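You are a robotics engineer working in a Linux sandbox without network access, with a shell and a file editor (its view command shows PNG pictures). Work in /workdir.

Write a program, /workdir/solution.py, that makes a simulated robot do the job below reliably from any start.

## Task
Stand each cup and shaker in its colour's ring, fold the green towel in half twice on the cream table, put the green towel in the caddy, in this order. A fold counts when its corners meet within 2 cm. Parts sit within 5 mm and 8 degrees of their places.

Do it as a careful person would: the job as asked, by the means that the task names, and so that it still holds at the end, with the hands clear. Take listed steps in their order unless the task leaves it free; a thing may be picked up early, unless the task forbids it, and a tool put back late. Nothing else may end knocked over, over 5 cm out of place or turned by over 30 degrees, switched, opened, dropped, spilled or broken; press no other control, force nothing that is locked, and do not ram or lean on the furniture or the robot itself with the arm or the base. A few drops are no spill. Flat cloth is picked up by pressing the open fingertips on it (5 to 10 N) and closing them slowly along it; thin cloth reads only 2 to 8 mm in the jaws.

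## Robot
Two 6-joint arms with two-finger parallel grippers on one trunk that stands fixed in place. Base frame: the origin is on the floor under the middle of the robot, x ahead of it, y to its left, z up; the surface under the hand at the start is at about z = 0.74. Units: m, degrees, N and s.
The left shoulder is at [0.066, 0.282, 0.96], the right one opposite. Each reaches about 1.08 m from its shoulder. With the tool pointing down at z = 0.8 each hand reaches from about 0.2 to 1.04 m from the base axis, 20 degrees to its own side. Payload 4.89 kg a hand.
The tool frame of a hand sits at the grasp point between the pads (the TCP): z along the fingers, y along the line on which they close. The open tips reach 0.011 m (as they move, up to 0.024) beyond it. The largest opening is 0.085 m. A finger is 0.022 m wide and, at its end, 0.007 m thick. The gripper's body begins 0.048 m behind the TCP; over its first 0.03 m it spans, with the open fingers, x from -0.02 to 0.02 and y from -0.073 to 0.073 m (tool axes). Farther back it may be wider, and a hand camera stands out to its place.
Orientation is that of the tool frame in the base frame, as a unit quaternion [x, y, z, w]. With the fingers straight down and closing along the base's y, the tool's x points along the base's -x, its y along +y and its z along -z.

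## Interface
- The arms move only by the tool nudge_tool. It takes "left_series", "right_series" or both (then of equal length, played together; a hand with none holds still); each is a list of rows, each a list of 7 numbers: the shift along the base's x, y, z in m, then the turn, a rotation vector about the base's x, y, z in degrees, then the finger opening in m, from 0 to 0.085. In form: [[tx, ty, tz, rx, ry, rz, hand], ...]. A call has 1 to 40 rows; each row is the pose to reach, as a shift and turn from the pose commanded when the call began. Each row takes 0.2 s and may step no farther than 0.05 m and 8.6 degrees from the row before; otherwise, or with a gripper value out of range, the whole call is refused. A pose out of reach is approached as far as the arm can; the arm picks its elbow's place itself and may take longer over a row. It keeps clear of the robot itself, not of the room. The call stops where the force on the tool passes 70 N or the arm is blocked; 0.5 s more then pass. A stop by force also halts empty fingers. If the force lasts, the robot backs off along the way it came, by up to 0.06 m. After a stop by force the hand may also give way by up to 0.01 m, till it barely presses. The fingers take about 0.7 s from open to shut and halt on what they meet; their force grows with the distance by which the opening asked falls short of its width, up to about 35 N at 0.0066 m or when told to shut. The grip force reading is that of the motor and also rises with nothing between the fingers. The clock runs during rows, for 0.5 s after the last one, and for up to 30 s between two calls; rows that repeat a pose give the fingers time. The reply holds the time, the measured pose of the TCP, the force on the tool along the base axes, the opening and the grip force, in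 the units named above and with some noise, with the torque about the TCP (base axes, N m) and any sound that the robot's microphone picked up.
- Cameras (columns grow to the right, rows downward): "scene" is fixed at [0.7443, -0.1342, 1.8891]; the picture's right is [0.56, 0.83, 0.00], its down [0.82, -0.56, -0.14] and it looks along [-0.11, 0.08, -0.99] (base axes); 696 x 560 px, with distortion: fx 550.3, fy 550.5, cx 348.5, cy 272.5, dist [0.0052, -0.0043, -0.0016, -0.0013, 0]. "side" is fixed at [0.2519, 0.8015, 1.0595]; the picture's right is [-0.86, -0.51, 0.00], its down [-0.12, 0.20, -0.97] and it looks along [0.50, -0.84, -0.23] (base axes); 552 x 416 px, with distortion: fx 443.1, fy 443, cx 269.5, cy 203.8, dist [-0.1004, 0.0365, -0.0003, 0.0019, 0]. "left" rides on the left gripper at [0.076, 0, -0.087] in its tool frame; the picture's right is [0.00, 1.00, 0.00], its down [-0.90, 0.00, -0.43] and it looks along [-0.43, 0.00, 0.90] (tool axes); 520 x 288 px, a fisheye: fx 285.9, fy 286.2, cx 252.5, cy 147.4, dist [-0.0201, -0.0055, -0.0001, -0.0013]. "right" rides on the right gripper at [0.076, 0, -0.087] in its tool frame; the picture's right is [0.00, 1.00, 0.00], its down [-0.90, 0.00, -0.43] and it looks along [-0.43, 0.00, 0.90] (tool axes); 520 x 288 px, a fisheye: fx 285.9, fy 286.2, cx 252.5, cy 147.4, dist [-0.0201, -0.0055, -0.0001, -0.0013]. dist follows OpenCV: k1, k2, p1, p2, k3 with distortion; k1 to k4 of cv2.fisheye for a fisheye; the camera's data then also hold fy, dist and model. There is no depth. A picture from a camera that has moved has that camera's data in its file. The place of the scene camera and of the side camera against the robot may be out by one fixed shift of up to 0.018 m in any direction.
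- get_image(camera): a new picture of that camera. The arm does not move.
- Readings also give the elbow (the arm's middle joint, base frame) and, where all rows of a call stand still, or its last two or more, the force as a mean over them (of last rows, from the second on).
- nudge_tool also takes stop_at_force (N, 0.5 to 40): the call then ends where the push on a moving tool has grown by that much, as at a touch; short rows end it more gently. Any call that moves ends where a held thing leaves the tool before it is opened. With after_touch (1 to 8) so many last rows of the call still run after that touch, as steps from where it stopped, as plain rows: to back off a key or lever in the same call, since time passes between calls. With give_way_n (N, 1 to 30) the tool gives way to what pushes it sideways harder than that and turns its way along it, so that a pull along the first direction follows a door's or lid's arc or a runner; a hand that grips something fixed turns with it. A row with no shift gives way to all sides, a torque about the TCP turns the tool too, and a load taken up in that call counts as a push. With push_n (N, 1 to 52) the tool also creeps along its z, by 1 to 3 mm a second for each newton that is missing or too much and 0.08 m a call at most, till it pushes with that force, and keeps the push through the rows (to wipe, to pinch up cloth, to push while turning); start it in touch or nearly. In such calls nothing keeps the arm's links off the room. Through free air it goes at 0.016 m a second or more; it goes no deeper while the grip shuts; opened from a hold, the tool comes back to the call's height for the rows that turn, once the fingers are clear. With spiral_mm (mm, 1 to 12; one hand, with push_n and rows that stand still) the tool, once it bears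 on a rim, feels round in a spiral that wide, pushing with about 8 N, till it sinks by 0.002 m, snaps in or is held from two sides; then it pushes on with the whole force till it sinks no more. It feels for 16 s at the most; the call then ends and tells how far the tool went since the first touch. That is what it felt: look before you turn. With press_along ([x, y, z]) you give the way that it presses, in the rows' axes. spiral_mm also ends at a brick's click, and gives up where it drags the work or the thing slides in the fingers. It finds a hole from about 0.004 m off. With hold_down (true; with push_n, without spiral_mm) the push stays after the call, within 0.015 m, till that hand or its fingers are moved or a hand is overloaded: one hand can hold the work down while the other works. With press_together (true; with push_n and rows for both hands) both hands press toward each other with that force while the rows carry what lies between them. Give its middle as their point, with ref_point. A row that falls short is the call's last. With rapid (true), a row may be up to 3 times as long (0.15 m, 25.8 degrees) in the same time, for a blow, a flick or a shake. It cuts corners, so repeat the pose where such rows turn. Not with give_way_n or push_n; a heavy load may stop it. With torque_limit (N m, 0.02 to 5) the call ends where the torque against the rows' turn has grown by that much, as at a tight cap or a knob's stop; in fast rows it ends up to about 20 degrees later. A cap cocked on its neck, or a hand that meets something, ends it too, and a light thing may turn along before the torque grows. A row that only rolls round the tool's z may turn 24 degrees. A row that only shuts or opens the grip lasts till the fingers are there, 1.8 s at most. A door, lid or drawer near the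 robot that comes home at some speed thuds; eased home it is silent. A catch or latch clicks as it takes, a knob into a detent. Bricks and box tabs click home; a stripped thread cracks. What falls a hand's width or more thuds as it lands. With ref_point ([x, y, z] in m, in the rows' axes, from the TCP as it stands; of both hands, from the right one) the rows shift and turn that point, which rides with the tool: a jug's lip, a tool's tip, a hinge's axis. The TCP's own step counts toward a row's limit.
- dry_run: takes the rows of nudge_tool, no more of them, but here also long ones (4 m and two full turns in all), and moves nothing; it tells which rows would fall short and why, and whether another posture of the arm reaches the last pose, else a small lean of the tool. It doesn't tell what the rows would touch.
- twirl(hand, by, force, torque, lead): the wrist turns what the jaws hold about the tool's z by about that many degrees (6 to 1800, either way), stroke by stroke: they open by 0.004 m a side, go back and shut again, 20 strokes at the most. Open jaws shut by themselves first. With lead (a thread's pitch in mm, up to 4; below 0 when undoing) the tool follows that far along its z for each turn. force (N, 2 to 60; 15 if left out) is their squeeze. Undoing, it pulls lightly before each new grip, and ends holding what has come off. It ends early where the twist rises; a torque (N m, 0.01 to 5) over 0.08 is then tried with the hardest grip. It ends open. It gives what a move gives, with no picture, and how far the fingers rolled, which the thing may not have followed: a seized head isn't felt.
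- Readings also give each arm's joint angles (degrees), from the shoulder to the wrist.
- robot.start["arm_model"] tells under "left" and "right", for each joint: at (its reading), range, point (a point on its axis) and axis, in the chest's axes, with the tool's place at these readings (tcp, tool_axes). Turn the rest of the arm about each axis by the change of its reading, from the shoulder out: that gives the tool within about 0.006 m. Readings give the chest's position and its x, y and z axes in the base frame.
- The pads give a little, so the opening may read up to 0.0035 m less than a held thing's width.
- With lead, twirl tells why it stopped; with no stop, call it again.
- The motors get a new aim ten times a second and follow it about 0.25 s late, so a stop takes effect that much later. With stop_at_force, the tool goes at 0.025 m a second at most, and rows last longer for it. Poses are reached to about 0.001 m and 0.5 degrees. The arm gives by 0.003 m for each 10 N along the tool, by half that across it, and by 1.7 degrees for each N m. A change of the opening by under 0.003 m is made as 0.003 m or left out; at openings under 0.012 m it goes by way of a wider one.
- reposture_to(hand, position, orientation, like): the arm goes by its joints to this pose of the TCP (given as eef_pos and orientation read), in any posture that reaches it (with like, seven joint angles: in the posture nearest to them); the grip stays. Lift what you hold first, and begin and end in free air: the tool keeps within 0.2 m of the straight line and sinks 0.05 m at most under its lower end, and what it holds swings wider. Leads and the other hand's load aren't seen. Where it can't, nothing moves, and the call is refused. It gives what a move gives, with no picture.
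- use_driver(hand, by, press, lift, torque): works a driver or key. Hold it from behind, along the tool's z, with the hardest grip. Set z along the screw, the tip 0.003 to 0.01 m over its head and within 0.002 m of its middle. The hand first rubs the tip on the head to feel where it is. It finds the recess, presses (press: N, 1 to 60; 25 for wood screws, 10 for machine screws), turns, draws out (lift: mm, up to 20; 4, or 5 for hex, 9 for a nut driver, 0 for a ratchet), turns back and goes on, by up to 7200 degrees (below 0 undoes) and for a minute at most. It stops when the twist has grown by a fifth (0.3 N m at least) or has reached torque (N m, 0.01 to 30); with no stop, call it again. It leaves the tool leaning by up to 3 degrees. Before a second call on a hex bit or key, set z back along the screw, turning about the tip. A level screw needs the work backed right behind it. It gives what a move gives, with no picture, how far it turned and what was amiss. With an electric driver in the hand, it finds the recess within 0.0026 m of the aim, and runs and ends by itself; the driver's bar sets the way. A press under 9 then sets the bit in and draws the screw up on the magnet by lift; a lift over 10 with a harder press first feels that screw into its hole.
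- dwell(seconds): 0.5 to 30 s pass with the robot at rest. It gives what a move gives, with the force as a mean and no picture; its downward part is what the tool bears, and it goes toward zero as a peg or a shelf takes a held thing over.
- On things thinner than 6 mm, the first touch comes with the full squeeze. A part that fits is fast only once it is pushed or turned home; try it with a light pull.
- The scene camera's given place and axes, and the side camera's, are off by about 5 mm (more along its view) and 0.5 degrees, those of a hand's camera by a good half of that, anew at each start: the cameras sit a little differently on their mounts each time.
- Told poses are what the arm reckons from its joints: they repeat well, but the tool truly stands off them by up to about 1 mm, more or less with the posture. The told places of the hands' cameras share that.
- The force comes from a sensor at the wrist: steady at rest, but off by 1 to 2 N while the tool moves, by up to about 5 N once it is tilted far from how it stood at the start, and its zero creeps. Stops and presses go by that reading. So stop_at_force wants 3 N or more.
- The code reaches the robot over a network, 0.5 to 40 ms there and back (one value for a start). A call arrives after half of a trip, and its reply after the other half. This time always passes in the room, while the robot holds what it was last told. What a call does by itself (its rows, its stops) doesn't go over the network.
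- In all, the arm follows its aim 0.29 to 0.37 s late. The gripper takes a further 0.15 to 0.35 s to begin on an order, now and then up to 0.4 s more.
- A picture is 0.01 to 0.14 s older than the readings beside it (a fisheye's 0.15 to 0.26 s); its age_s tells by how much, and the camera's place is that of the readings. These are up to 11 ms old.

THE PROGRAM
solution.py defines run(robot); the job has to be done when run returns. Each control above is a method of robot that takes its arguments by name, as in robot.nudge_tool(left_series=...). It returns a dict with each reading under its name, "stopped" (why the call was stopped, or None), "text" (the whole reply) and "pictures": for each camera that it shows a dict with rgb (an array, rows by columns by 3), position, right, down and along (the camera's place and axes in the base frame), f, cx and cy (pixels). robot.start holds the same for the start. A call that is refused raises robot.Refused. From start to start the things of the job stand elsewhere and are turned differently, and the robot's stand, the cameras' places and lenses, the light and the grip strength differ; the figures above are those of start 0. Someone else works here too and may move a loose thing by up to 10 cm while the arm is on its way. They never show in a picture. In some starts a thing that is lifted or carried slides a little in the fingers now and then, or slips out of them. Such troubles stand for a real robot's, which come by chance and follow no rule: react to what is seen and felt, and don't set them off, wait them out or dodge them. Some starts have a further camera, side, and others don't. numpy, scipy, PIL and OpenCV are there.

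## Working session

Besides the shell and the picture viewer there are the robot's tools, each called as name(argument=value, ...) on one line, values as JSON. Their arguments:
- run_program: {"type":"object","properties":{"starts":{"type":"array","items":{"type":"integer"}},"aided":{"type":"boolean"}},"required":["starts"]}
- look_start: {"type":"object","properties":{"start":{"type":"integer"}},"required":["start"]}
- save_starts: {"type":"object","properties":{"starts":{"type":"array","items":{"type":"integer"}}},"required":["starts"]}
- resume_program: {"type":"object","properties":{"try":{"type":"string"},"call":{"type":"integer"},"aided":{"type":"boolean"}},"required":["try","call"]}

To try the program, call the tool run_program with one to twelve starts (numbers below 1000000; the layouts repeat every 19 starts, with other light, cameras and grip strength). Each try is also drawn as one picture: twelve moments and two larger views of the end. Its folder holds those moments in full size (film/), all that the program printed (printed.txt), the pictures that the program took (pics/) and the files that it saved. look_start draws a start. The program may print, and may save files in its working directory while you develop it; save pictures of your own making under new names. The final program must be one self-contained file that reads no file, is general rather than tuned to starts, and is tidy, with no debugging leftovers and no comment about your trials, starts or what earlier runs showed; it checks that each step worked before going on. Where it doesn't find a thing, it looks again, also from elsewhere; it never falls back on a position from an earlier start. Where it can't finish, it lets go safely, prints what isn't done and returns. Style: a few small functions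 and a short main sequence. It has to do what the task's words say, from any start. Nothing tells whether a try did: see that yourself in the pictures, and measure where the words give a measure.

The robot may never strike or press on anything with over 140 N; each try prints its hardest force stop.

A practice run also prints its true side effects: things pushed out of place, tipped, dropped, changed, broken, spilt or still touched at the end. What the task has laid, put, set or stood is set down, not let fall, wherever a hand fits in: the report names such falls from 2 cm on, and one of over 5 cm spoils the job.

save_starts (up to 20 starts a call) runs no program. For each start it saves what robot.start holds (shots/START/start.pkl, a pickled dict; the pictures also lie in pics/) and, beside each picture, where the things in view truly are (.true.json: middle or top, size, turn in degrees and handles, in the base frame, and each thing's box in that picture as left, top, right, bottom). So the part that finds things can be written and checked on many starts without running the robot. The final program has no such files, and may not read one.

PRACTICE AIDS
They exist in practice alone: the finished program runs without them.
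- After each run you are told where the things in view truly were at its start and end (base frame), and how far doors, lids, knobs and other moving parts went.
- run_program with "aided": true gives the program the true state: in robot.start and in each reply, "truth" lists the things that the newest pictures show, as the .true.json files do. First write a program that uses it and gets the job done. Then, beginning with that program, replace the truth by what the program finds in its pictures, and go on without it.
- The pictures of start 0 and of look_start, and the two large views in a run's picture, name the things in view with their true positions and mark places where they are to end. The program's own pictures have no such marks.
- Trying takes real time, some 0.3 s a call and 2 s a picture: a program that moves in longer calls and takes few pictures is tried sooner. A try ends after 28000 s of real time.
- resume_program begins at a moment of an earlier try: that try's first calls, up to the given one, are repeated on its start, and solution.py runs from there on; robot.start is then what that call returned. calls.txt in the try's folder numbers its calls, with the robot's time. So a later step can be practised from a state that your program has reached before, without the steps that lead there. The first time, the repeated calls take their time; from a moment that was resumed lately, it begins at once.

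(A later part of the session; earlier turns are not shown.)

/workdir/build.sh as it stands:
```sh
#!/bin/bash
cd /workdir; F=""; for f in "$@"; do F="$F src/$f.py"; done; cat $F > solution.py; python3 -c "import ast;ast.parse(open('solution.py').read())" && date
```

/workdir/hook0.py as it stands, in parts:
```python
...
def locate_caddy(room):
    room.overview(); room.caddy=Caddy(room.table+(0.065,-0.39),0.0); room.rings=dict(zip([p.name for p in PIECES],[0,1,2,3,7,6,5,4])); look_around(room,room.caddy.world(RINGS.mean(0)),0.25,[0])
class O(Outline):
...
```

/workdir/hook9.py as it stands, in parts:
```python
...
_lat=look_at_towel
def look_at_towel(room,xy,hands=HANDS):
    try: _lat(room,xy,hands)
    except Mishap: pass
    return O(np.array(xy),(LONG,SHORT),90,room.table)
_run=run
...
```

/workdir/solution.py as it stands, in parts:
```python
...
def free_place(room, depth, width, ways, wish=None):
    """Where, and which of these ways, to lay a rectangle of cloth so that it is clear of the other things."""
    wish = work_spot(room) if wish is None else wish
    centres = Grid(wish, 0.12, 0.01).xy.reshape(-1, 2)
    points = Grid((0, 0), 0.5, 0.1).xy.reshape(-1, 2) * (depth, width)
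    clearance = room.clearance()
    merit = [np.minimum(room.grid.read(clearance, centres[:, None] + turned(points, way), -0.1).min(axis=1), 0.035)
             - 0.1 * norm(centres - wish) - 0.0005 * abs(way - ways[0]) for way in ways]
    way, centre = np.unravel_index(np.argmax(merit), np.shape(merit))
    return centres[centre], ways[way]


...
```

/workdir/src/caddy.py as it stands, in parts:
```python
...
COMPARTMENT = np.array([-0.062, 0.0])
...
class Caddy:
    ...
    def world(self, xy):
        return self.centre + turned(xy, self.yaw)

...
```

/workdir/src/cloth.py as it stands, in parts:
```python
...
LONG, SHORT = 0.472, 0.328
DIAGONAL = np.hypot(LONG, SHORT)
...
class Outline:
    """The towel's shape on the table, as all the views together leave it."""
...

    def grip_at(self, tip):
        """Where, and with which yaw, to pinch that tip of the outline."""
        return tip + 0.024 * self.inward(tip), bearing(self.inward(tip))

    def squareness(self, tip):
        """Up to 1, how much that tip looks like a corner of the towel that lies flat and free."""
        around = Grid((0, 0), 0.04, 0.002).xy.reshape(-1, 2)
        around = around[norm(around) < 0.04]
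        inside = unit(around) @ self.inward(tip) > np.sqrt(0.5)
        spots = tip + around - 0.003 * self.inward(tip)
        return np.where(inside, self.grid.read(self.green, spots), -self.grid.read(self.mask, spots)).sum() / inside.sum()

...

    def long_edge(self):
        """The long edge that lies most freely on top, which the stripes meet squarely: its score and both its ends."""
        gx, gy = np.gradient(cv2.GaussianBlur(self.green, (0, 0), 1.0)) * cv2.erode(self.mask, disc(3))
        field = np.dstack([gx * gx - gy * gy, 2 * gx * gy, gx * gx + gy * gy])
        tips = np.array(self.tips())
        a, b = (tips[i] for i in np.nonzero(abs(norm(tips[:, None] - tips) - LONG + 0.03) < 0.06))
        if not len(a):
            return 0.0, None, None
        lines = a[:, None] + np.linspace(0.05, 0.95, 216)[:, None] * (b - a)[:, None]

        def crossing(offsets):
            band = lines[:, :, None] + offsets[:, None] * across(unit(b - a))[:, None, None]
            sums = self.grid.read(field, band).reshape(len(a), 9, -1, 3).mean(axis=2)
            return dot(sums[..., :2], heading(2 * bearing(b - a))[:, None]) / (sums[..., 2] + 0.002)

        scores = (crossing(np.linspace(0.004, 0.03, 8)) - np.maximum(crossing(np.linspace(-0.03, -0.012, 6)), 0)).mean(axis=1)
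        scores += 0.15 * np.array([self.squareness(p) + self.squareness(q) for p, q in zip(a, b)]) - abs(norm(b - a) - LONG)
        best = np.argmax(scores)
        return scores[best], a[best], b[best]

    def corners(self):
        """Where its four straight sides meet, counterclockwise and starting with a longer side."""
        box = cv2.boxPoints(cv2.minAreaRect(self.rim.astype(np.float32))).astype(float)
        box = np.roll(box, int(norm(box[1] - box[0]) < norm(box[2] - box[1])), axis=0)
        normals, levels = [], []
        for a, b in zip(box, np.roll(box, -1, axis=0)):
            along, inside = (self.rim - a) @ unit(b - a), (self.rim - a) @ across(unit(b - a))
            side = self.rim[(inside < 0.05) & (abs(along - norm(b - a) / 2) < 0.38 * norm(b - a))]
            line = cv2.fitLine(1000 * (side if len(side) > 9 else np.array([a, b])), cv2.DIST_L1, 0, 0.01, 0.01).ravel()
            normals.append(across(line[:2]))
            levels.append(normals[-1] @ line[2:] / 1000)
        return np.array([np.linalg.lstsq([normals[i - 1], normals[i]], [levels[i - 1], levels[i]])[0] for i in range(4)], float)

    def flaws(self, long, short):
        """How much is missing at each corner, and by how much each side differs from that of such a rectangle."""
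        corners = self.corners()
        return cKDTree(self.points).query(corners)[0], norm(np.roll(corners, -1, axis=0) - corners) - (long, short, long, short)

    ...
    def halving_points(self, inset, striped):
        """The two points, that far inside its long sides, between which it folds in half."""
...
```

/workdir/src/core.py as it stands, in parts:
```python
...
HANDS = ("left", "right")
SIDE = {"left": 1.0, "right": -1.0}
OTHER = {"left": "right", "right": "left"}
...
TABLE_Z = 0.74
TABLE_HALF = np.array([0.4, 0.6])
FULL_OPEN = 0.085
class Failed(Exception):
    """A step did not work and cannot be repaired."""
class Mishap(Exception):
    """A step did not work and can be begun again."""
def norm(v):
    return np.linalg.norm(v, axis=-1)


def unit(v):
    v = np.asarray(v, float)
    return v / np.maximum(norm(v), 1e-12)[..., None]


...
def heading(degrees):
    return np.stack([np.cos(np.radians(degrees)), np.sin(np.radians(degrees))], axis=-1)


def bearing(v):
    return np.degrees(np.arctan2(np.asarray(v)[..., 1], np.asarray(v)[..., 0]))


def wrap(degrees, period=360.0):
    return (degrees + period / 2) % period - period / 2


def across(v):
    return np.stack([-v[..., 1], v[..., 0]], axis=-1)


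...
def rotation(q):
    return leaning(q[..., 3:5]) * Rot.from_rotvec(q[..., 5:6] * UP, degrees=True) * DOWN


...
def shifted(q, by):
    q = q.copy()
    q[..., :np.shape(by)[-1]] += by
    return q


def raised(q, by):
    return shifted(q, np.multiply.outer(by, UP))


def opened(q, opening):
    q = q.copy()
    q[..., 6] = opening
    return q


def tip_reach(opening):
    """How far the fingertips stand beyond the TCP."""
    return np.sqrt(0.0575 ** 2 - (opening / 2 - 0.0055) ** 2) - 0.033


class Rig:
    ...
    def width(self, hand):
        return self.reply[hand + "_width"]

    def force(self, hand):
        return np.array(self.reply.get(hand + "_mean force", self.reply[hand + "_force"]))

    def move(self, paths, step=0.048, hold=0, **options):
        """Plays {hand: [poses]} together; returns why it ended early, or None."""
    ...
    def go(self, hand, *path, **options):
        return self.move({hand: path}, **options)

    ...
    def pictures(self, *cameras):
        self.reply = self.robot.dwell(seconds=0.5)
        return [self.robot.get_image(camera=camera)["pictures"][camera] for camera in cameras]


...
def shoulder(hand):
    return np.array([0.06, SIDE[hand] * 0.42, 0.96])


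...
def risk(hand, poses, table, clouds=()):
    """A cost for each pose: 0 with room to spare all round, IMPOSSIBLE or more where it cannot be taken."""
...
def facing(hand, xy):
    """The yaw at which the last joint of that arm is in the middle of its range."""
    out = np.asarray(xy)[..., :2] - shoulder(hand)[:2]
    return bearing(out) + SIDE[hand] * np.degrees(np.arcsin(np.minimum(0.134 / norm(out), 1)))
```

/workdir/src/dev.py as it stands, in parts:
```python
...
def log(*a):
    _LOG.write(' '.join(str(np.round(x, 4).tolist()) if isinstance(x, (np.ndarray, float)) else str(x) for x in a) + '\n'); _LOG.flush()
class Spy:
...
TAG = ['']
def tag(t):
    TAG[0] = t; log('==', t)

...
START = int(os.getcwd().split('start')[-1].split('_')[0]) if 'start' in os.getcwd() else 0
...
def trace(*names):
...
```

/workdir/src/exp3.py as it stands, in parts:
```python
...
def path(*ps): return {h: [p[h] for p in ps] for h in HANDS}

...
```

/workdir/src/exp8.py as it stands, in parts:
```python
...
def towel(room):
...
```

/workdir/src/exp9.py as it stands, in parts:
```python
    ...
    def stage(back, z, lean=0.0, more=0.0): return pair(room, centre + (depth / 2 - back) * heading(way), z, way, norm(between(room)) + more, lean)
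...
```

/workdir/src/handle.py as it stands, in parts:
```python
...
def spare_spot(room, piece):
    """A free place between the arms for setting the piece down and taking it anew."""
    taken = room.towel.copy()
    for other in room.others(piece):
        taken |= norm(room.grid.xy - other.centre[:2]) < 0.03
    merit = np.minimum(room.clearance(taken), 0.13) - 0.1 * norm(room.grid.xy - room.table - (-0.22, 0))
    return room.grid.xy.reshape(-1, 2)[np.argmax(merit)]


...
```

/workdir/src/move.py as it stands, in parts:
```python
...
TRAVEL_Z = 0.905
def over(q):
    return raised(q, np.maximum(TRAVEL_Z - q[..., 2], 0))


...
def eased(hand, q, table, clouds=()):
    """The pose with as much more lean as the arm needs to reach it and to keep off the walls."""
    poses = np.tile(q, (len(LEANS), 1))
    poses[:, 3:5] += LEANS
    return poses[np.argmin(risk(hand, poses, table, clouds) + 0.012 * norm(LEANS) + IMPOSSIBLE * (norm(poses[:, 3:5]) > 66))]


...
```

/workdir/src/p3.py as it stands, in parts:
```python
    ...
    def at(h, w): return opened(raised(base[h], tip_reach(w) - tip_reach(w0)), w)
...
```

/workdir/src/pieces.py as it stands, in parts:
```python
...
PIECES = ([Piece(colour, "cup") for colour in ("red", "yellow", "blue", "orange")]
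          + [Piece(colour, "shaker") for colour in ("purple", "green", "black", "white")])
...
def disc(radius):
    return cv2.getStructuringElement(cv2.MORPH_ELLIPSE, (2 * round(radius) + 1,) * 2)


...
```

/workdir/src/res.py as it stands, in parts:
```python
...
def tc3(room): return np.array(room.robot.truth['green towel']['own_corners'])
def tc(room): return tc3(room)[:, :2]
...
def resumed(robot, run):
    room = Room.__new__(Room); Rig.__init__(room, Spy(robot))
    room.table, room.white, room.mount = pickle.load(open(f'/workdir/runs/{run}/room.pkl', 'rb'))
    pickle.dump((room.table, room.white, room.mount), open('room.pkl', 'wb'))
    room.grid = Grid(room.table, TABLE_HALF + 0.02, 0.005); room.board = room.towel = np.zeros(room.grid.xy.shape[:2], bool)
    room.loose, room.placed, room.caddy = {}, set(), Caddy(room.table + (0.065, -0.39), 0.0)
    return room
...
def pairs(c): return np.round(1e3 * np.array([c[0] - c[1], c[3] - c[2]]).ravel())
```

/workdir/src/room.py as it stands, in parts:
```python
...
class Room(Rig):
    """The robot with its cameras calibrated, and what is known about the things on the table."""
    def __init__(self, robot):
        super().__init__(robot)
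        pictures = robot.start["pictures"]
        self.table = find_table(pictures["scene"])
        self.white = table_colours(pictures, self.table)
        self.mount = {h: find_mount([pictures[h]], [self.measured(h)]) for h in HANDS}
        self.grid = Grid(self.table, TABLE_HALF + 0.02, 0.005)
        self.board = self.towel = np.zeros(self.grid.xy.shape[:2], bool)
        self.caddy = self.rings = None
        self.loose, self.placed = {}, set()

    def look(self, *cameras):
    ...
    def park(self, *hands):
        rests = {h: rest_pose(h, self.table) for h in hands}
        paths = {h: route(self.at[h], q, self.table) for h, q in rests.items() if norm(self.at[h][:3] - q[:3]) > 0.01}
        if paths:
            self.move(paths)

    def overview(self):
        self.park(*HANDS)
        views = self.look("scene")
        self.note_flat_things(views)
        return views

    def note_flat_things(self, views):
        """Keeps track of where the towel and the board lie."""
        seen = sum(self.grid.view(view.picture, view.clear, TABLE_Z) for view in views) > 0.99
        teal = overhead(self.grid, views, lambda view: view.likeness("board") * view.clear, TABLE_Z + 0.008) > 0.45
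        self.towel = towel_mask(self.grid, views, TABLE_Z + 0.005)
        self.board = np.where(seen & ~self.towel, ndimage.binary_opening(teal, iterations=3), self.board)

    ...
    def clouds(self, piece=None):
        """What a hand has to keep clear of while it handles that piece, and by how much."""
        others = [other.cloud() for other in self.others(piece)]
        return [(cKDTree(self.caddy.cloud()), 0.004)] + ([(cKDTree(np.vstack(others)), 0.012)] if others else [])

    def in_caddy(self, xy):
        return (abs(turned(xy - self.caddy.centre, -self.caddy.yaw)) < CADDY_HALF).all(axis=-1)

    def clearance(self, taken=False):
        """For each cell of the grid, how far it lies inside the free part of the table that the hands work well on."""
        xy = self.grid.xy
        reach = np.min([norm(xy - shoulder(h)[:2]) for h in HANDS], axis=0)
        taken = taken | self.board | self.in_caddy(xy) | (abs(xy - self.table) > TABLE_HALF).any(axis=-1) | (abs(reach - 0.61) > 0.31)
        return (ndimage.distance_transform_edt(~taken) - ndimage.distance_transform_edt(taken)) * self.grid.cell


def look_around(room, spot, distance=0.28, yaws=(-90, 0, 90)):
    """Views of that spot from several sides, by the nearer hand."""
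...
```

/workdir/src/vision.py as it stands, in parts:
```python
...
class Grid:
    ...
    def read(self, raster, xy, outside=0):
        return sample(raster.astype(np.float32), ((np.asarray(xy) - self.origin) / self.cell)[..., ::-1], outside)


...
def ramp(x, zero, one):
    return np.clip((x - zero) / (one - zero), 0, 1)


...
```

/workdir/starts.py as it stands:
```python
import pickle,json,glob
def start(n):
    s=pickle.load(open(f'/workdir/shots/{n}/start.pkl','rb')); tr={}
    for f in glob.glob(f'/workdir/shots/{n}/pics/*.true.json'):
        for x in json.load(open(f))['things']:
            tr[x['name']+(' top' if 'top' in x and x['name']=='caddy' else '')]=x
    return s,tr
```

View /workdir/v/o.png

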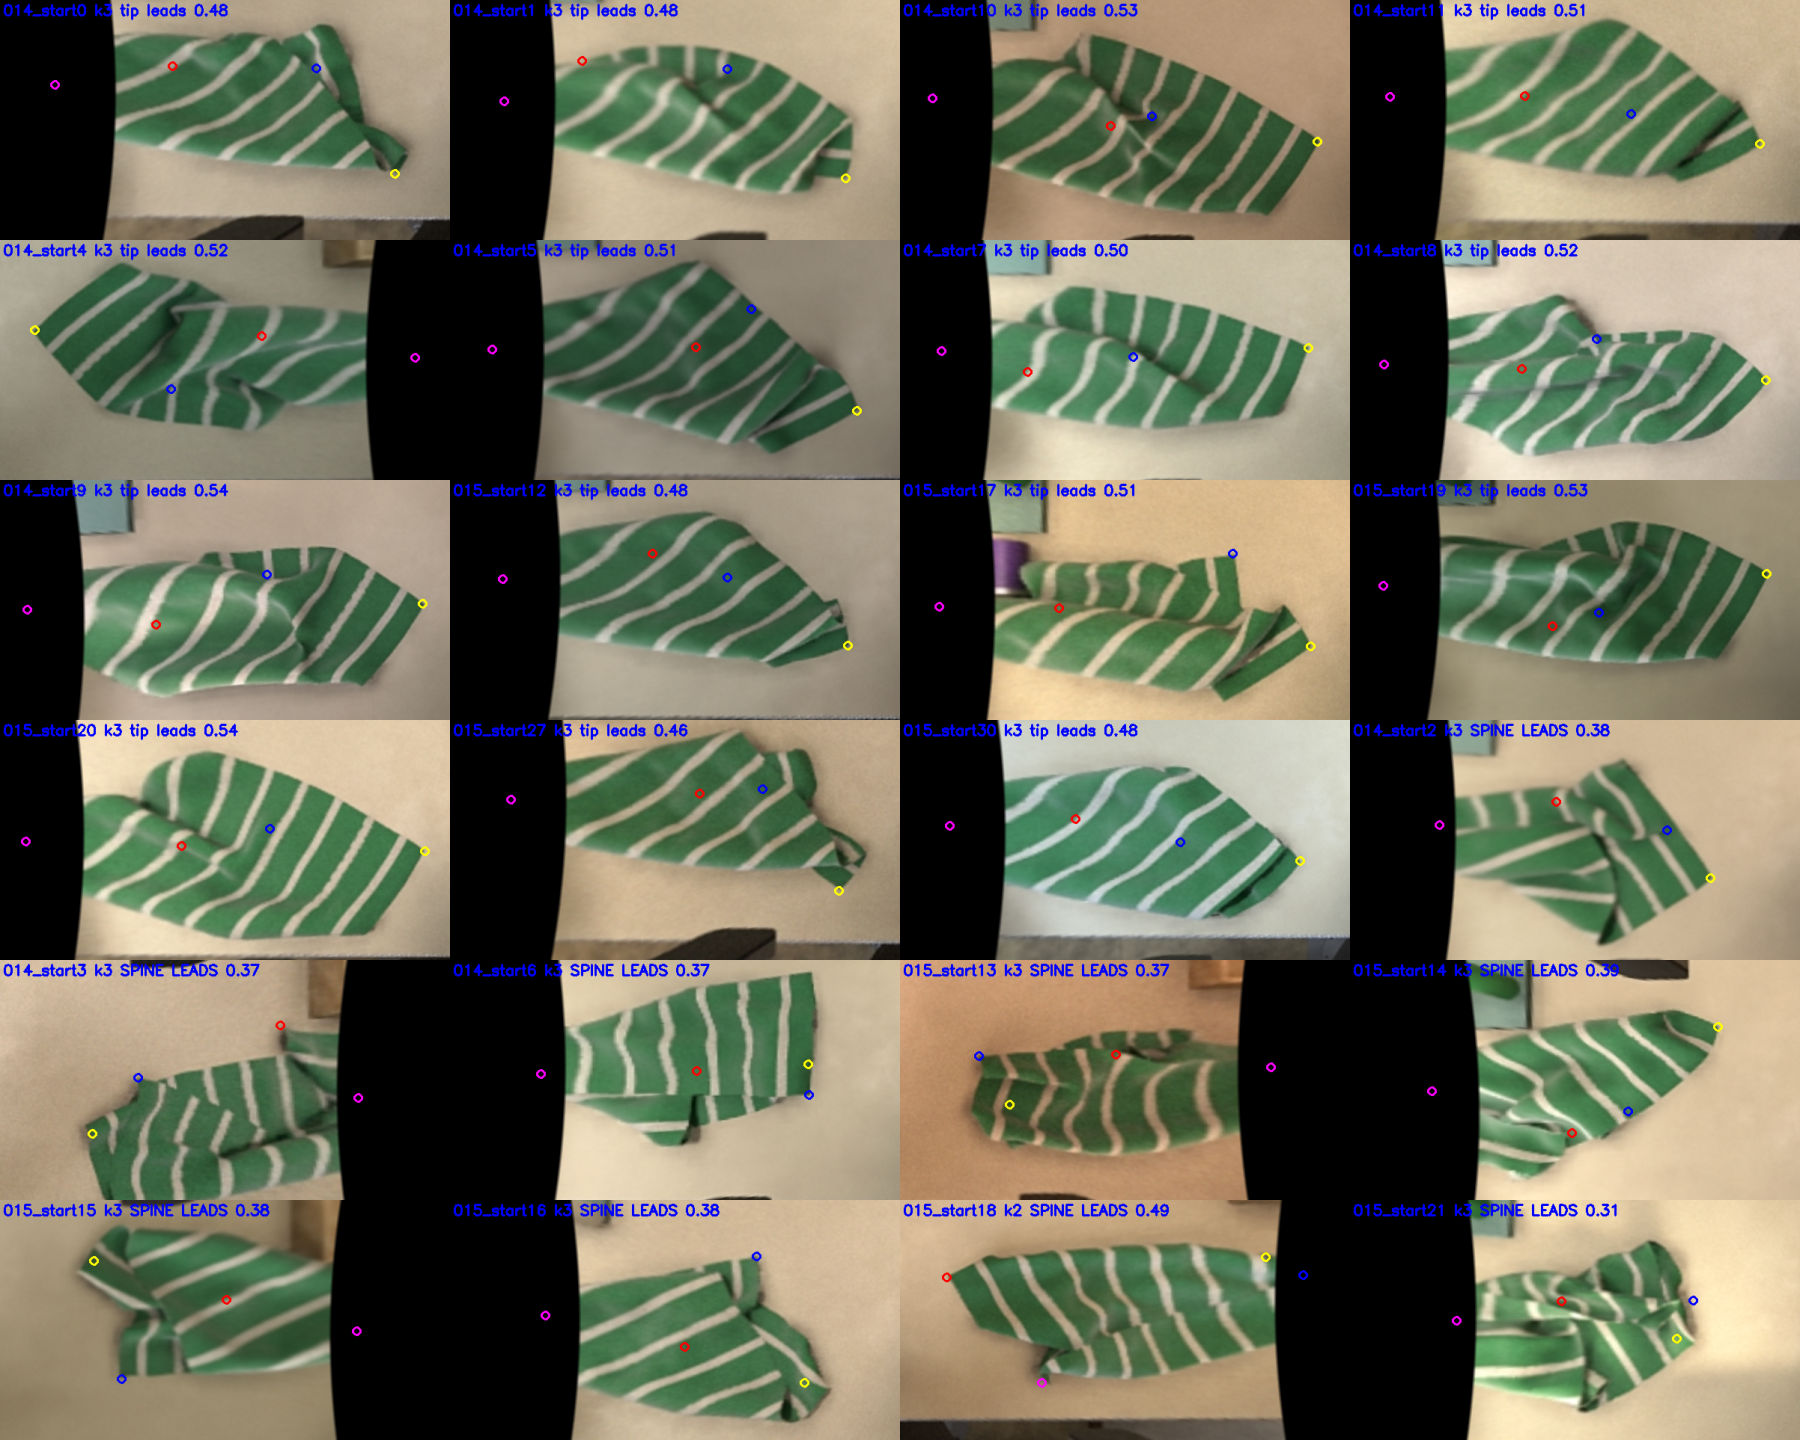

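```bash
cd /workdir; cp src/towel.py src/towel_old.py; cp src/cloth.py src/cloth_old.py
python3 - <<'E'
s=open('src/cloth.py').read()
a=s.index('    def grip_at'); b=s.index('    def squareness')
s=s[:a]+s[b:]
a=s.index('    def long_edge'); b=s.index('    def corners')
s=s[:a]+'''    def stripe_bearing(self, xy):
        """Which way, from -90 to 90, the stripes run around that point."""
        gx, gy = np.gradient(cv2.GaussianBlur(self.green, (0, 0), 1.0)) * cv2.erode(self.mask, disc(3))
        near = norm(self.grid.xy - xy) < 0.07
        return bearing([(gy * gy - gx * gx)[near].sum(), -2 * (gx * gy)[near].sum()]) / 2

'''+s[b:]
s=s.replace('''        box = cv2.boxPoints(cv2.minAreaRect(self.rim.astype(np.float32))).astype(float)
''','''        body = self.grid.xy[cv2.morphologyEx(self.mask, cv2.MORPH_OPEN, disc(14)) > 0]
        box = cv2.boxPoints(cv2.minAreaRect((body if len(body) else self.rim).astype(np.float32))).astype(float)
''').replace("side = self.rim[(inside < 0.05) &","side = self.rim[(abs(inside - 0.02) < 0.03) &")
open('src/cloth.py','w').write(s)
E
cat > src/towel.py <<'E'


# ---------------------------------------------------------------- holding the towel

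PRESS = 7.0
CORNER_INSET, CORNER_OPENING = 0.024, 0.062
RUN_UP = 0.1


@dataclass(frozen=True, eq=False)
class Pinch:
    """Where the fingers meet on the cloth, and the bearing from there into it, across which they close."""
    xy: np.ndarray
    inward: float
    opening: float = CORNER_OPENING
    yaw: float = 0.0

    def suited(self, hand, aim):
        """The pinch with the wrist set so that it has room to bring the cloth round to that bearing."""
        best = facing(hand, self.xy) - wrap(aim - self.inward) / 2
        return replace(self, yaw=self.inward + 180 * np.round((best - self.inward) / 180))

    def pose(self, height):
        return pose(self.xy, TABLE_Z + tip_reach(self.opening) + height, self.yaw, self.opening)

    def possible(self, room, hand):
        floor = 0.012 if room.in_caddy(self.xy) else 0.006
        return risk(hand, self.pose(floor)[None], room.table, room.clouds())[0] < 3


def corner_pinch(outline, tip):
    return Pinch(tip + CORNER_INSET * outline.inward(tip), bearing(outline.inward(tip)))


def holding(room):
    return [h for h in HANDS if room.at[h][6] == 0 and room.width(h) > 0.0005]


def press(room, pinches):
    """Lowers the open fingertips until each hand presses on the cloth with about PRESS."""
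    room.move({h: [p.pose(0.04)] for h, p in pinches.items()}, hold=2)
    free = {h: room.force(h)[2] for h in pinches}
    room.move({h: [p.pose(0.0)] for h, p in pinches.items()}, step=0.005, stop_at_force=5)
    for _ in range(12):
        excess = {h: room.force(h)[2] - free[h] - PRESS for h in pinches}
        if max(map(abs, excess.values())) < 1.8:
            return
        room.move({h: [raised(room.at[h], 0.0004 * e)] for h, e in excess.items()})


def pinch(room, pinches):
    """Presses the open fingertips on the towel and closes them slowly along it, for each of {hand: Pinch}."""
    if not all(p.possible(room, h) for h, p in pinches.items()):
        raise Mishap("the towel lies where it cannot be pinched")
    room.move({h: [opened(over(room.at[h]), p.opening), p.pose(0.14)] for h, p in pinches.items()})
    if any(norm(room.at[h][:3] - p.pose(0.14)[:3]) > 0.01 for h, p in pinches.items()):
        raise Mishap("the arms were stopped on their way")
    room.pinches.update(pinches)
    for _ in range(3):
        press(room, pinches)
        widths = {h: np.append(np.linspace(p.opening, 0.013, CLOSING), 0) for h, p in pinches.items()}
        rises = {h: tip_reach((w[1:] + w[:-1]) / 2) - tip_reach(w[0]) for h, w in widths.items()}
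        room.move({h: [opened(raised(room.at[h], z), w) for z, w in zip(rises[h], widths[h][1:])] for h in pinches})
        room.move({h: [raised(room.at[h], 0.015)] for h in pinches}, step=0.02)
        pinches = {h: replace(p, opening=min(p.opening + 0.012, FULL_OPEN)) for h, p in pinches.items() if h not in holding(room)}
        if not pinches:
            return
    raise Mishap("the towel was not caught")


CLOSING = 9


def hold_pose(room, hand, xy, z, inward, lean=(0.0, 0.0)):
    """The pose in which the cloth leaves that hand at the bearing inward."""
    middle, grip = facing(hand, xy), room.pinches[hand]
    return pose(xy, z, middle + np.clip(wrap(grip.yaw + inward - grip.inward - middle), -158, 158), 0, lean)


def pair(room, centre, z, span, trail=180.0, splay=0.0, lean=0.0):
    """Both hands side by side about that centre, turned by splay toward the trailing cloth and leaning away from it."""
    return {h: hold_pose(room, h, centre + (0, SIDE[h] * span / 2), z, inward_of(h, trail, splay), -lean * heading(trail)) for h in HANDS}


def inward_of(hand, trail, splay):
    return -90 * SIDE[hand] + splay * np.sign(wrap(trail + 90 * SIDE[hand]))


def span_of(room):
    return norm(room.at["left"][:2] - room.at["right"][:2])


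def carry(room, *stages, **options):
    """Moves through the stages, each {hand: pose}, and checks that the towel stays in the fingers."""
    held = holding(room)
    paths = {h: [eased(h, stage[h], room.table) for stage in stages] for h in stages[0]}
    for _ in range(4):
        stop = room.move(paths, **options)
        if holding(room) != held:
            raise Mishap("the towel slipped")
        if "left the tool" not in (stop or ""):
            return stop
        left = min(sum(norm(q[:3] - path[-1][:3]) < norm(room.at[h][:3] - path[-1][:3]) for q in path) for h, path in paths.items())
        paths = {h: path[-max(left, 1):] for h, path in paths.items()}
    return stop


def lift(room, z):
    carry(room, {h: raised(room.at[h], max(z - room.at[h][2], 0)) for h in holding(room)})


def trailing(hang, end_z=0.775):
    """Points (how far back, z) on which cloth that hangs that far touches down flatly and is drawn out without slack."""
    down = np.concatenate([[-0.03], np.linspace(0.0, hang + TABLE_Z + 0.024 - end_z, 8)])
    ahead = hang * (1 - (1 - np.maximum(down, 0) / hang) ** 1.7) + RUN_UP * ramp(down, -0.03, 0.06)
    return list(zip(ahead[-1] - ahead, TABLE_Z + 0.024 + hang - down))


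def release(room, hands, z=0.775):
    """Sets down what these hands hold of the towel and draws them back along the fingers."""
    if any(room.at[h][2] > z + 0.003 for h in hands):
        room.move({h: [raised(room.at[h], min(z - room.at[h][2], 0))] for h in hands}, step=0.02, stop_at_force=8)
    room.grip(hands, 0.02)
    backs = {h: shifted(room.at[h], rotation(room.at[h]).apply([0, 0, -0.05])) for h in hands}
    room.move({h: [q, eased(h, pose(q, max(q[2], TRAVEL_Z), q[5], 0.02), room.table)] for h, q in backs.items()})


def lay(room, end, hang, span, trail, splay=0.0, lean=0.0, end_z=0.775):
    """Hangs the towel between the hands and draws it over the table till they are at end."""
    points = trailing(hang, end_z)
    stages = [pair(room, end + back * heading(trail), z, span, trail, splay, lean * ramp(z, 0.9, 0.8)) for back, z in points]
    lift(room, points[0][1] - 0.1)
    turn_abreast(room, stages[0], span)
    room.move({h: [room.at[h]] for h in HANDS}, hold=3)
    carry(room, *stages[1:], step=0.03)


def turn_abreast(room, goal, span):
    """Brings both hands to their goals while their line turns and changes its length evenly."""
    ends = [np.array([poses["right"], poses["left"]]) for poses in (room.at, goal)]
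    lines = [(bearing(q[1] - q[0]), norm(q[1, :2] - q[0, :2])) for q in ends]
    stages = []
    for t in (0.25, 0.5, 0.75, 1.0):
        q, (way, length) = ((1 - t) * np.array(a) + t * np.array(b) for a, b in (ends, lines))
        q[:, :2] = q[:, :2].mean(axis=0) + np.outer((-0.5, 0.5), length * heading(way))
        stages.append(dict(right=q[0], left=q[1]))
    carry(room, *stages)


# ---------------------------------------------------------------- spreading the towel

def lane(room):
    """The y of the middle of the free strip between the caddy and the board."""
    xy = room.grid.xy
    strip = abs(xy[:, 0, 0] - 0.62) < 0.24
    return xy[0, np.argmax(np.minimum(room.clearance(reach=False)[strip], 0.4).mean(axis=0) - abs(xy[0, :, 1] - room.caddy.centre[1] - 0.42) / 3), 1]


def look_at_towel(room, xy, hands=HANDS):
    xy = np.clip(xy, (0.33, room.table[1] - 0.2), room.table + (0.2, 0.35))
    room.move({h: [over(room.at[h]), eased(h, pose(xy + (0, SIDE[h] * 0.17), 1.06, -90 * SIDE[h]), room.table)] for h in hands})
    views = room.look(*hands)
    room.note_flat_things(views)
    return Outline(views, room.table)


def find_towel(room):
    return look_at_towel(room, Outline(room.overview(), room.table).centre)


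def pinch_a_tip(room, outline):
    """Pinches the likeliest corner that a hand can get at, or else any part of the towel."""
    inner = outline.points[np.argsort(norm(outline.points - outline.centre))[::200]]
    for grip in [corner_pinch(outline, tip) for tip in outline.tips()] + [Pinch(xy, 0.0) for xy in inner]:
        for hand in sorted(HANDS, key=lambda h: norm(shoulder(h)[:2] - grip.xy)):
            grip = grip.suited(hand, grip.inward)
            if grip.possible(room, hand):
                room.park(OTHER[hand])
                return pinch(room, {hand: grip})
    raise Failed("the towel is out of reach")


def take_tail(room, hand):
    """Hangs the towel from this hand, trails it over the table and pinches its far tip with the other."""
    side, other = SIDE[hand], OTHER[hand]
    x, y = max(room.table[0] - 0.22, 0.42), np.clip(lane(room), -0.08, 0.0)
    stages = [{hand: hold_pose(room, hand, (x, y + side * (0.42 - back)), z, -90 * side)} for back, z in trailing(DIAGONAL - 0.04, 0.97)]
    for attempt in range(3):
        room.go(other, over(room.at[other]), eased(other, pose((x, y - side * 0.45), 1.0, 90 * side), room.table))
        lift(room, 1.15)
        carry(room, {hand: hold_pose(room, hand, (x, y), 1.33, -90 * side)}, stages[0])
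        carry(room, *stages[1:], step=0.035)
        outline = look_at_towel(room, (x, y - side * 0.03), [other])
        tip = outline.rim[np.argmax(norm(outline.rim - room.at[hand][:2]))]
        NOTE('tail', hand, outline.squareness(tip), norm(tip - room.at[hand][:2]), tip)
        if outline.squareness(tip) > CLEAN:
            break
    pinch(room, {other: corner_pinch(outline, tip).suited(other, 90 * side)})


CLEAN = 0.6


def take_diagonal(room):
    """From one hand's hold on the towel, gets hold of two opposite corners."""
    hand = holding(room)[0]
    for _ in range(4):
        take_tail(room, hand)
        centre = np.array([max(room.table[0] - 0.22, 0.45), lane(room)])
        carry(room, pair(room, centre, 0.97, min(span_of(room), 0.42)))
        carry(room, pair(room, centre, 0.97, DIAGONAL_SPAN), step=0.004, stop_at_force=3)
        NOTE('span', span_of(room))
        if span_of(room) > DIAGONAL_SPAN - 0.015:
            return
        carry(room, pair(room, centre, 0.85, span_of(room) - 0.03))
        release(room, [hand], 0.85)
        hand = OTHER[hand]
    raise Mishap("the towel is tangled")


DIAGONAL_SPAN = 0.51


def ear_near(outline, spot):
    return max(outline.tips(), key=lambda tip: outline.squareness(tip) - 4 * norm(tip - spot))


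def take_short_edge(room):
    """Lays the towel doubled along the held diagonal, and moves one hand to the corner that then lies on top."""
    end = np.array([max(room.table[0] - 0.2, 0.43), lane(room)])
    for attempt in range(3):
        lay(room, end, 0.27, DIAGONAL_SPAN, 0, end_z=0.8)
        outline = Outline(room.look("scene"), room.table)
        keeper = "left" if outline.stripe_bearing(end + (0.08, 0)) < 0 else "right"
        spot = end + (0.26, 0.1 * SIDE[keeper])
        ear = ear_near(outline, spot)
        NOTE('ear', keeper, outline.stripe_bearing(end + (0.08, 0)), outline.squareness(ear), ear - spot, ear)
        if outline.squareness(ear) - 4 * norm(ear - spot) > CLEAN - 0.25:
            break
    other = OTHER[keeper]
    release(room, [other], 0.8)
    outline = look_at_towel(room, ear, [other])
    ear = ear_near(outline, ear)
    NOTE('ear2', outline.squareness(ear), norm(ear - room.at[keeper][:2]), ear)
    pinch(room, {other: corner_pinch(outline, ear).suited(other, inward_of(other, 180, 45))})


EDGE_SPAN = 0.28


def lay_flat(room, trail):
    """Lays the towel out from the held corners of a short edge; returns where its middle comes to lie."""
    centre = np.array([max(room.table[0] - 0.1, 0.6), lane(room)])
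    lay(room, centre - (LONG / 2 - 0.02) * heading(trail), LONG - 0.04, EDGE_SPAN, trail, 45)
    release(room, HANDS)
    return centre


def clean_short_edge(room, outline):
    """Pinches for two free corners at the ends of a short edge, and the way the cloth trails from there; or None."""
    tips = [tip for tip in outline.tips() if outline.squareness(tip) > CLEAN]
    for right, left in sorted(((a, b) for a in tips for b in tips), key=lambda ends: -min(map(outline.squareness, ends))):
        if abs(norm(left - right) - SHORT + 0.01) < 0.025 and (left - right)[1] > 0:
            trail = 180 * int((outline.centre - right) @ across(left - right) > 0)
            grips = {h: corner_pinch(outline, tip).suited(h, inward_of(h, trail, 45)) for h, tip in zip(HANDS, (left, right))}
            if all(grip.possible(room, h) for h, grip in grips.items()):
                return grips, trail
    return None


def spread(room, outline):
    """One step toward a flat towel; returns where it lies then."""
    edge = outline and outline.area > 0.75 * LONG * SHORT and clean_short_edge(room, outline)
    if edge:
        pinch(room, edge[0])
        return lay_flat(room, edge[1])
    if outline:
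        pinch_a_tip(room, outline)
    take_diagonal(room)
    take_short_edge(room)
    return lay_flat(room, 180)


# ---------------------------------------------------------------- folding the towel and putting it away

SIZES = ((LONG, SHORT), (SHORT, LONG / 2), (LONG / 2, SHORT / 2))
FOLD = [dict(trail=0, opening=0.07, inset=0.02, lean=45, slack=0.0), dict(trail=180, opening=0.085, inset=0.035, lean=45, slack=0.0)]
STOW = dict(opening=0.06, inset=0.02, z=0.84)


def fold(room, outline, folds):
    """Lifts the towel by both ends of its halving line, so that it hangs doubled, and lays it down again."""
    how = FOLD[folds]
    right, left = sorted(outline.halving_points(how["inset"], striped=folds == 0), key=lambda xy: xy @ heading((70, 20)[folds]))
    pinch(room, {"left": Pinch(left, bearing(right - left), how["opening"]).suited("left", -90),
                 "right": Pinch(right, bearing(left - right), how["opening"]).suited("right", 90)})
    NOTE('caught', folds, room.width("left"), room.width("right"))
    depth, centre = SIZES[folds][0] / 2, np.array([max(room.table[0] - 0.18, 0.52) + (0.07, 0)[folds], lane(room)])
    hang = depth - how["opening"] / 2
    lay(room, centre - (depth / 2 - 0.02) * heading(how["trail"]), hang, norm(left - right) - how["slack"], how["trail"], lean=how["lean"])
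    release(room, HANDS)
    return centre


def stow(room, outline):
    """Draws the folded towel by its closed corner over the caddy's wall into the compartment."""
    corners, half = outline.corners(), np.array(SIZES[2][::-1]) * (0.5, -0.5)
    way = room.caddy.yaw + bearing(half)
    lead = np.argmax(corners @ heading(-45))
    inward = unit(unit(corners[(lead + 1) % 4] - corners[lead]) + unit(corners[lead - 1] - corners[lead]))
    aim = bearing(inward) + wrap(way - bearing(corners[lead] - corners[lead - 2]))
    pinch(room, {"right": Pinch(corners[lead] + STOW["inset"] * inward, bearing(inward), STOW["opening"]).suited("right", aim)})
    end = room.caddy.world(COMPARTMENT + half) + (0.006 - STOW["inset"]) * heading(way)
    stages = [{"right": hold_pose(room, "right", end - back * heading(way), z, aim)}
              for back, z in ((0.37, STOW["z"]), (0.12, STOW["z"]), (0, 0.785))]
    carry(room, stages[0], step=0.02)
    carry(room, *stages[1:], step=0.02)
    release(room, ["right"], 0.785)


def is_shaped(outline, folds, tolerance):
    """Whether the outline is the rectangle that the towel makes when folded that often."""
    gaps, errors = outline.flaws(*SIZES[folds])
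    return gaps.max() < tolerance and -2 * tolerance < errors.min() and errors.max() < 1.5 * tolerance \
        and abs(outline.area / np.prod(SIZES[folds]) - 1.02) < 5 * tolerance + 0.03 * folds
E
python3 - <<'E'
s=open('/workdir/src/room.py').read()
s=s.replace("self.loose, self.placed = {}, set()","self.loose, self.placed, self.pinches = {}, set(), {}")
s=s.replace('''    def clearance(self, taken=False):
        """For each cell of the grid, how far it lies inside the free part of the table that the hands work well on."""
        xy = self.grid.xy
        reach = np.min([norm(xy - shoulder(h)[:2]) for h in HANDS], axis=0)
        taken = taken | self.board | self.in_caddy(xy) | (abs(xy - self.table) > TABLE_HALF).any(axis=-1) | (abs(reach - 0.61) > 0.31)
''','''    def clearance(self, taken=False):
        """For each cell of the grid, how far it lies inside the free part of the table."""
        taken = taken | self.board | self.in_caddy(self.grid.xy) | (abs(self.grid.xy - self.table) > TABLE_HALF).any(axis=-1)
''')
open('/workdir/src/room.py','w').write(s)
s=open('/workdir/src/handle.py').read()
s=s.replace('''    taken = room.towel.copy()
''','''    reach = np.min([norm(room.grid.xy - shoulder(h)[:2]) for h in HANDS], axis=0)
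    taken = room.towel | (abs(reach - 0.61) > 0.31)
''')
open('/workdir/src/handle.py','w').write(s)
s=open('/workdir/src/towel.py').read()
a=s.index('    xy = room.grid.xy\n    strip'); b=s.index('\n\n\ndef look_at_towel')
s=s[:a]+'''    x, y = room.grid.xy[:, 0, 0], room.grid.xy[0, :, 1]
    free = room.clearance(room.grid.xy[..., 0] > 9)[abs(x - room.table[0] - 0.065) < 0.12].min(axis=0)
    return y[np.argmax(np.minimum(free, 0.21) - 0.2 * abs(y - room.caddy.centre[1] - 0.42))]'''+s[b:]
s=s.replace("room.clearance(room.grid.xy[..., 0] > 9)","room.clearance()")
open('/workdir/src/towel.py','w').write(s)
s=open('/workdir/src/res.py').read()
s=s.replace("room.loose, room.placed, room.caddy = {}, set(),","room.pinches, room.loose, room.placed, room.caddy = {}, {}, set(),")
open('/workdir/src/res.py','w').write(s)
E
cat >> src/dev.py <<'E'
def NOTE(*a): log('NOTE', *a)
E
cat > src/p4.py <<'E'
RUN = int(os.path.basename(os.getcwd()).split('_')[0])
trace('pinch', 'fold', 'stow', 'lay')
_turn = turn_abreast
def turn_abreast(room, goal, span):
    _turn(room, goal, span); t = TAG[0]; tag('T hang'); room.pictures('scene', *HANDS); c = tc3(room); TAG[0] = t
    log('HANG', np.round(1e3 * (c - (room.at['left'][:3] + room.at['right'][:3]) / 2)))
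def run(robot):
    room = resumed(robot, '015_start18')
    spot = np.array([0.57, -0.03])
    FOLD[0].update(opening=(0.085, 0.06)[RUN % 2]); FOLD[1].update(opening=(0.085, 0.07)[RUN % 2])
    for k in (0, 1):
        tag('T look'); o = look_at_towel(room, spot); c = tc(room)
        log('STATE', k, *[np.round(x * 1e3) for x in o.flaws(*SIZES[k])], 'pairs', pairs(c))
        spot = fold(room, o, k)
    tag('T look'); o = look_at_towel(room, spot); c = tc(room)
    log('STATE', 2, *[np.round(x * 1e3) for x in o.flaws(*SIZES[2])], np.round(1e3 * (c - c.mean(0))))
    stow(room, o); tag('T end'); look_around(room, room.caddy.world(COMPARTMENT), 0.28, [0]); c = tc(room); log('STOW', np.round(1e3 * (c - c.mean(0))))
E
./build.sh core vision pieces caddy move plan room handle cloth towel dev res p4; cat t_fake.py hook9.py
```

```text
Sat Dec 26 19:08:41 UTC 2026
# kinematic stand-in for the robot: catches exceptions and impossible poses before a real try
import sys,os,numpy as np
from scipy.spatial.transform import Rotation as Rot
from starts import start
class Fake:
    class Refused(Exception): pass
    def __init__(s,n):
        s.start,tr=start(n); s.start['truth']=list(tr.values()); s.r={k:v for k,v in s.start.items() if k!='pictures'}; s.r['stopped']=None; s.r['text']=''; s.poses=[]
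    def nudge_tool(s,**k):
        r=dict(s.r)
        for h in ('left','right'):
            rows=k.get(h+'_series')
            if rows:
                rows=np.array(rows); assert len(rows)<=40 and np.isfinite(rows).all(); R=Rot.from_rotvec(np.vstack([[0,0,0],rows[:,3:6]]),degrees=True)
                assert np.degrees((R[1:]*R[:-1].inv()).magnitude()).max()<=8.6, 'turn'
                assert np.linalg.norm(np.diff(np.vstack([[0,0,0],rows[:,:3]]),axis=0),axis=1).max()<=(0.15 if k.get('rapid') else 0.05)
                r[h+'_eef_pos']=np.array(r[h+'_eef_pos'])+rows[-1,:3]; r[h+'_orientation']=(R[-1]*Rot.from_quat(r[h+'_orientation'])).as_quat(); r[h+'_width']=max(rows[-1,6],0.002); n=len(rows)
                s.poses.append((h,r[h+'_eef_pos'],r[h+'_orientation']))
        r['t']+=0.5+0.2*n; s.r=r; return r
    def dwell(s,seconds): return s.r
    def get_image(s,camera): return dict(pictures={camera:s.start['pictures'][camera]},truth=s.start['truth'])
if __name__=='__main__':
    n=int(sys.argv[1]); f=Fake(n); os.makedirs(f'/tmp/fake_start{n}',exist_ok=True); os.chdir(f'/tmp/fake_start{n}'); os.system('rm -f log.txt shots.pkl')
    g={'__name__':'sol'}; exec(compile(open('/workdir/solution.py').read(),'/workdir/solution.py','exec'),g)
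    if len(sys.argv)>2: exec(sys.argv[2],g)
    g['run'](f)
exec(open('/workdir/hook0.py').read())
_lat=look_at_towel
def look_at_towel(room,xy,hands=HANDS):
    try: _lat(room,xy,hands)
    except Mishap: pass
    return O(np.array(xy),(LONG,SHORT),90,room.table)
_run=run
def run(r):
    _run(r); print(START,len(BAD),*BAD[:3],sep='\n  '); os.system('grep -c SAMPLE log.txt; grep MISHAP log.txt | sort | uniq -c')
```

```bash
cd /workdir; cat hook0.py; cat hookt.py
```

```text
import time
_play=Rig.play; BAD=[]
def play(s,hands,rows,options):
    for i,h in enumerate(hands):
        c,rad,reach,roll=arm_shape(h,rows[:,i]); x,y,z=np.moveaxis(c-at_height(s.table,TABLE_Z),-1,0); wall=(np.minimum(0.4-x,y+0.6)-rad).min()
        if wall<0.005 or reach.min()<0.002 or reach.max()>0.66 or roll.max()>168: BAD.append('%s %s wall %.3f reach %.3f %.3f roll %.0f %s'%(TAG[0][-30:],h,wall,reach.min(),reach.max(),roll.max(),np.round(rows[-1,i],2)))
    return _play(s,hands,rows,options)
Rig.play=play
Room.look=lambda s,*c:[View(s.robot.start['pictures']['scene'],s.white['scene'])]
Caddy.fitted=lambda s,v:(s,1.0)
def locate_caddy(room):
    room.overview(); room.caddy=Caddy(room.table+(0.065,-0.39),0.0); room.rings=dict(zip([p.name for p in PIECES],[0,1,2,3,7,6,5,4])); look_around(room,room.caddy.world(RINGS.mean(0)),0.25,[0])
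class O(Outline):
    def __init__(s, centre, size, yaw, table):
        s.grid=grid=Grid(table, TABLE_HALF+0.02, 0.002); xy=turned(grid.xy-centre,-yaw)
        s.mask=(abs(xy)<np.array(size)/2).all(-1).astype(np.uint8); s.green=(s.mask*(abs((xy[...,0]+0.02)%0.08-0.02)>0.004)).astype(np.float32)
        c=max(cv2.findContours(s.mask,cv2.RETR_EXTERNAL,cv2.CHAIN_APPROX_NONE)[0],key=cv2.contourArea); s.rim=grid.xy[c[:,0,1],c[:,0,0]]; s.points=grid.xy[s.mask>0]; s.area=len(s.points)*4e-6; s.centre=s.points.mean(0)
exec(open('/workdir/hookp.py').read().split('def run(robot)')[0])
class O(Outline):
    def __init__(s, centre, size, yaw, table):
        s.grid=grid=Grid(table, TABLE_HALF+0.02, 0.002); xy=turned(grid.xy-centre,-yaw)
        s.mask=(abs(xy)<np.array(size)/2).all(-1).astype(np.uint8); s.green=(s.mask*(abs((xy[...,0]+0.02)%0.08-0.02)>0.004)).astype(np.float32)
        c=max(cv2.findContours(s.mask,cv2.RETR_EXTERNAL,cv2.CHAIN_APPROX_NONE)[0],key=cv2.contourArea); s.rim=grid.xy[c[:,0,1],c[:,0,0]]; s.points=grid.xy[s.mask>0]; s.area=len(s.points)*4e-6; s.centre=s.points.mean(0)
def run(robot):
    global look_at_towel
    room=Room(Spy(robot)); locate_caddy(room); room.placed={p.name for p in PIECES}; TAG[0]='T'
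    _lat=look_at_towel
    def look_at_towel(room,xy,hands=HANDS):
        try: _lat(room,xy,hands)
        except Mishap: pass
        return O(np.array(xy),(0.1,0.3),0,room.table)
    o=Outline(room.overview(),room.table); print(START,'T',room.table.round(3),'board',room.board.sum()*25e-6,(room.grid.xy[room.board].mean(0)-room.table).round(3),'towel',round(room.towel.sum()*25e-6,3),round(o.area,3))
    try:
        pinch_a_tip(room,o); c=lay_by_diagonal(room); look_at_towel(room,c); o=O(c,(LONG,SHORT),90,room.table); s,a,b=o.long_edge()
        fp=free_place(room, SHORT, LONG, [180, 190, 170, 200, 160, 210, 150])
        c=lay_by_edge(room,corner_pinches(a,b)); look_at_towel(room,c); o=O(c,(LONG,SHORT),90+fp[1],room.table); print('   flat',(c-room.table).round(2),fp[1],is_shaped(o,0,0.013),round(s,2),end=' ')
        c=fold(room,o,0); look_at_towel(room,c); o=O(c,SIZES[1],FOLD[0]['way']+90,room.table); print('f1',(c-room.table).round(2),is_shaped(o,1,0.03),end=' ')
        c=fold(room,o,1); look_at_towel(room,c); o=O(c,SIZES[2],FOLD[1]['way']+90,room.table); print('f2',(c-room.table).round(2),is_shaped(o,2,0.04),end=' ')
        stow(room,o); print('t',room.reply['t'])
    except (Mishap,Failed) as e: print('MISHAP',e,TAG[0])
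    [print('   ',b) for b in BAD[:4]]
```

```bash
cd /workdir; cat > hookn.py <<'E'
exec(open('/workdir/hook0.py').read())
_Out=Outline
def run(robot):
    global look_at_towel, Outline
    room=Room(Spy(robot)); locate_caddy(room); room.placed={p.name for p in PIECES}; TAG[0]='T'; board=room.board.copy()
    _lat=look_at_towel
    def look_at_towel(room,xy,hands=HANDS):
        try: _lat(room,xy,hands)
        except Mishap: pass
        room.board=board
        if 'short_edge' in TAG[0]: return O(np.array(xy)-(0.07,0),(0.1,0.1),45,room.table)
        return O(np.array(xy),(0.1,0.1),45,room.table)
    o=Outline(room.overview(),room.table); print(START,'T',room.table.round(3),'lane',round(lane(room)-room.table[1],3),end=' ')
    _Out.stripe_bearing=lambda s,xy:(-35,35)[START%2]
    try:
        pinch_a_tip(room,o); take_diagonal(room)
        globals()['ear_near']=lambda o,spot:(spot if norm(o.centre-spot)>0.08 or len(o.points)>3000 else o.tips()[np.argmax(np.array(o.tips())[:,0])])
        _Out.inward=lambda s,tip:unit(s.centre-tip) if len(s.points)<3000 or len(s.points)>9000 else np.array([-1.,0])
        _Out.squareness=lambda s,tip:0.9
        take_short_edge(room); c=lay_flat(room,180); look_at_towel(room,c); o=O(c,(LONG,SHORT),0,room.table)
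        _Out.inward=lambda s,tip:unit(s.points[norm(s.points - tip) < 0.045].mean(axis=0) - tip)
        for sgn in (-1,1):
            trail=90-90*(-sgn); pinch(room,{h:corner_pinch(o,c+(sgn*LONG/2,SIDE[h]*SHORT/2)).suited(h,inward_of(h,trail,45)) for h in HANDS}); lay_flat(room,trail); look_at_towel(room,c)
        c=fold(room,o,0); look_at_towel(room,c); o=O(c,SIZES[1],90,room.table); print('f1',c.round(2),end=' ')
        c=fold(room,o,1); look_at_towel(room,c); o=O(c,SIZES[2],90,room.table); print('f2',c.round(2),end=' ')
        stow(room,o); print('t',round(room.reply['t']))
    except (Mishap,Failed) as e: print('MISHAP',e,TAG[0])
    [print('   ',b) for b in BAD[:4]]
E
cat > src/tr.py <<'E'
trace('pinch', 'find_towel', 'pinch_a_tip', 'take_tail', 'take_diagonal', 'take_short_edge', 'lay_flat', 'fold', 'stow')
E
./build.sh core vision pieces caddy move plan room handle cloth towel dev tr; for n in 0 1 2 3 4 5 6 7 8 9; do python3 t_fake.py $n "$(cat hookn.py)" 2>&1 | tail -6; done
```

```text
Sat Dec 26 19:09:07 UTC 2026
0 T [ 0.634 -0.028] lane 0.03 f1 [0.59 0.  ] f2 [0.52 0.  ] t 284
1 T [ 0.658 -0.052] lane 0.03 f1 [ 0.59 -0.02] f2 [ 0.52 -0.02] t 285
2 T [ 0.574 -0.124] lane 0.03 f1 [ 0.59 -0.09] f2 [ 0.52 -0.09] t 283
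3 T [ 0.646 -0.12 ] lane 0.03 f1 [ 0.59 -0.09] f2 [ 0.52 -0.09] t 289
4 T [ 0.622 -0.12 ] lane 0.03 f1 [ 0.59 -0.09] f2 [ 0.52 -0.09] t 286
5 T [ 0.63 -0.04] lane 0.03 f1 [ 0.59 -0.01] f2 [ 0.52 -0.01] t 284
6 T [ 0.638 -0.196] lane 0.03 f1 [ 0.59 -0.17] f2 [ 0.52 -0.17] t 295
    T/fold right wall 0.297 reach 0.472 0.666 roll 87 [ 4.6e-01 -3.1e-01  9.0e-01  0.0e+00  0.0e+00 -9.0e+01  2.0e-02]
7 T [0.578 0.016] lane 0.03 f1 [0.59 0.05] f2 [0.52 0.05] t 283
8 T [ 0.634 -0.044] lane 0.03 f1 [ 0.59 -0.01] f2 [ 0.52 -0.01] t 284
9 T [ 0.582 -0.008] lane 0.03 f1 [0.59 0.02] f2 [0.52 0.02] t 284
```

```bash
cd /workdir; ./build.sh core vision pieces caddy move plan room handle cloth towel dev res p4
```

```text
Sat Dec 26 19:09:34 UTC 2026
```

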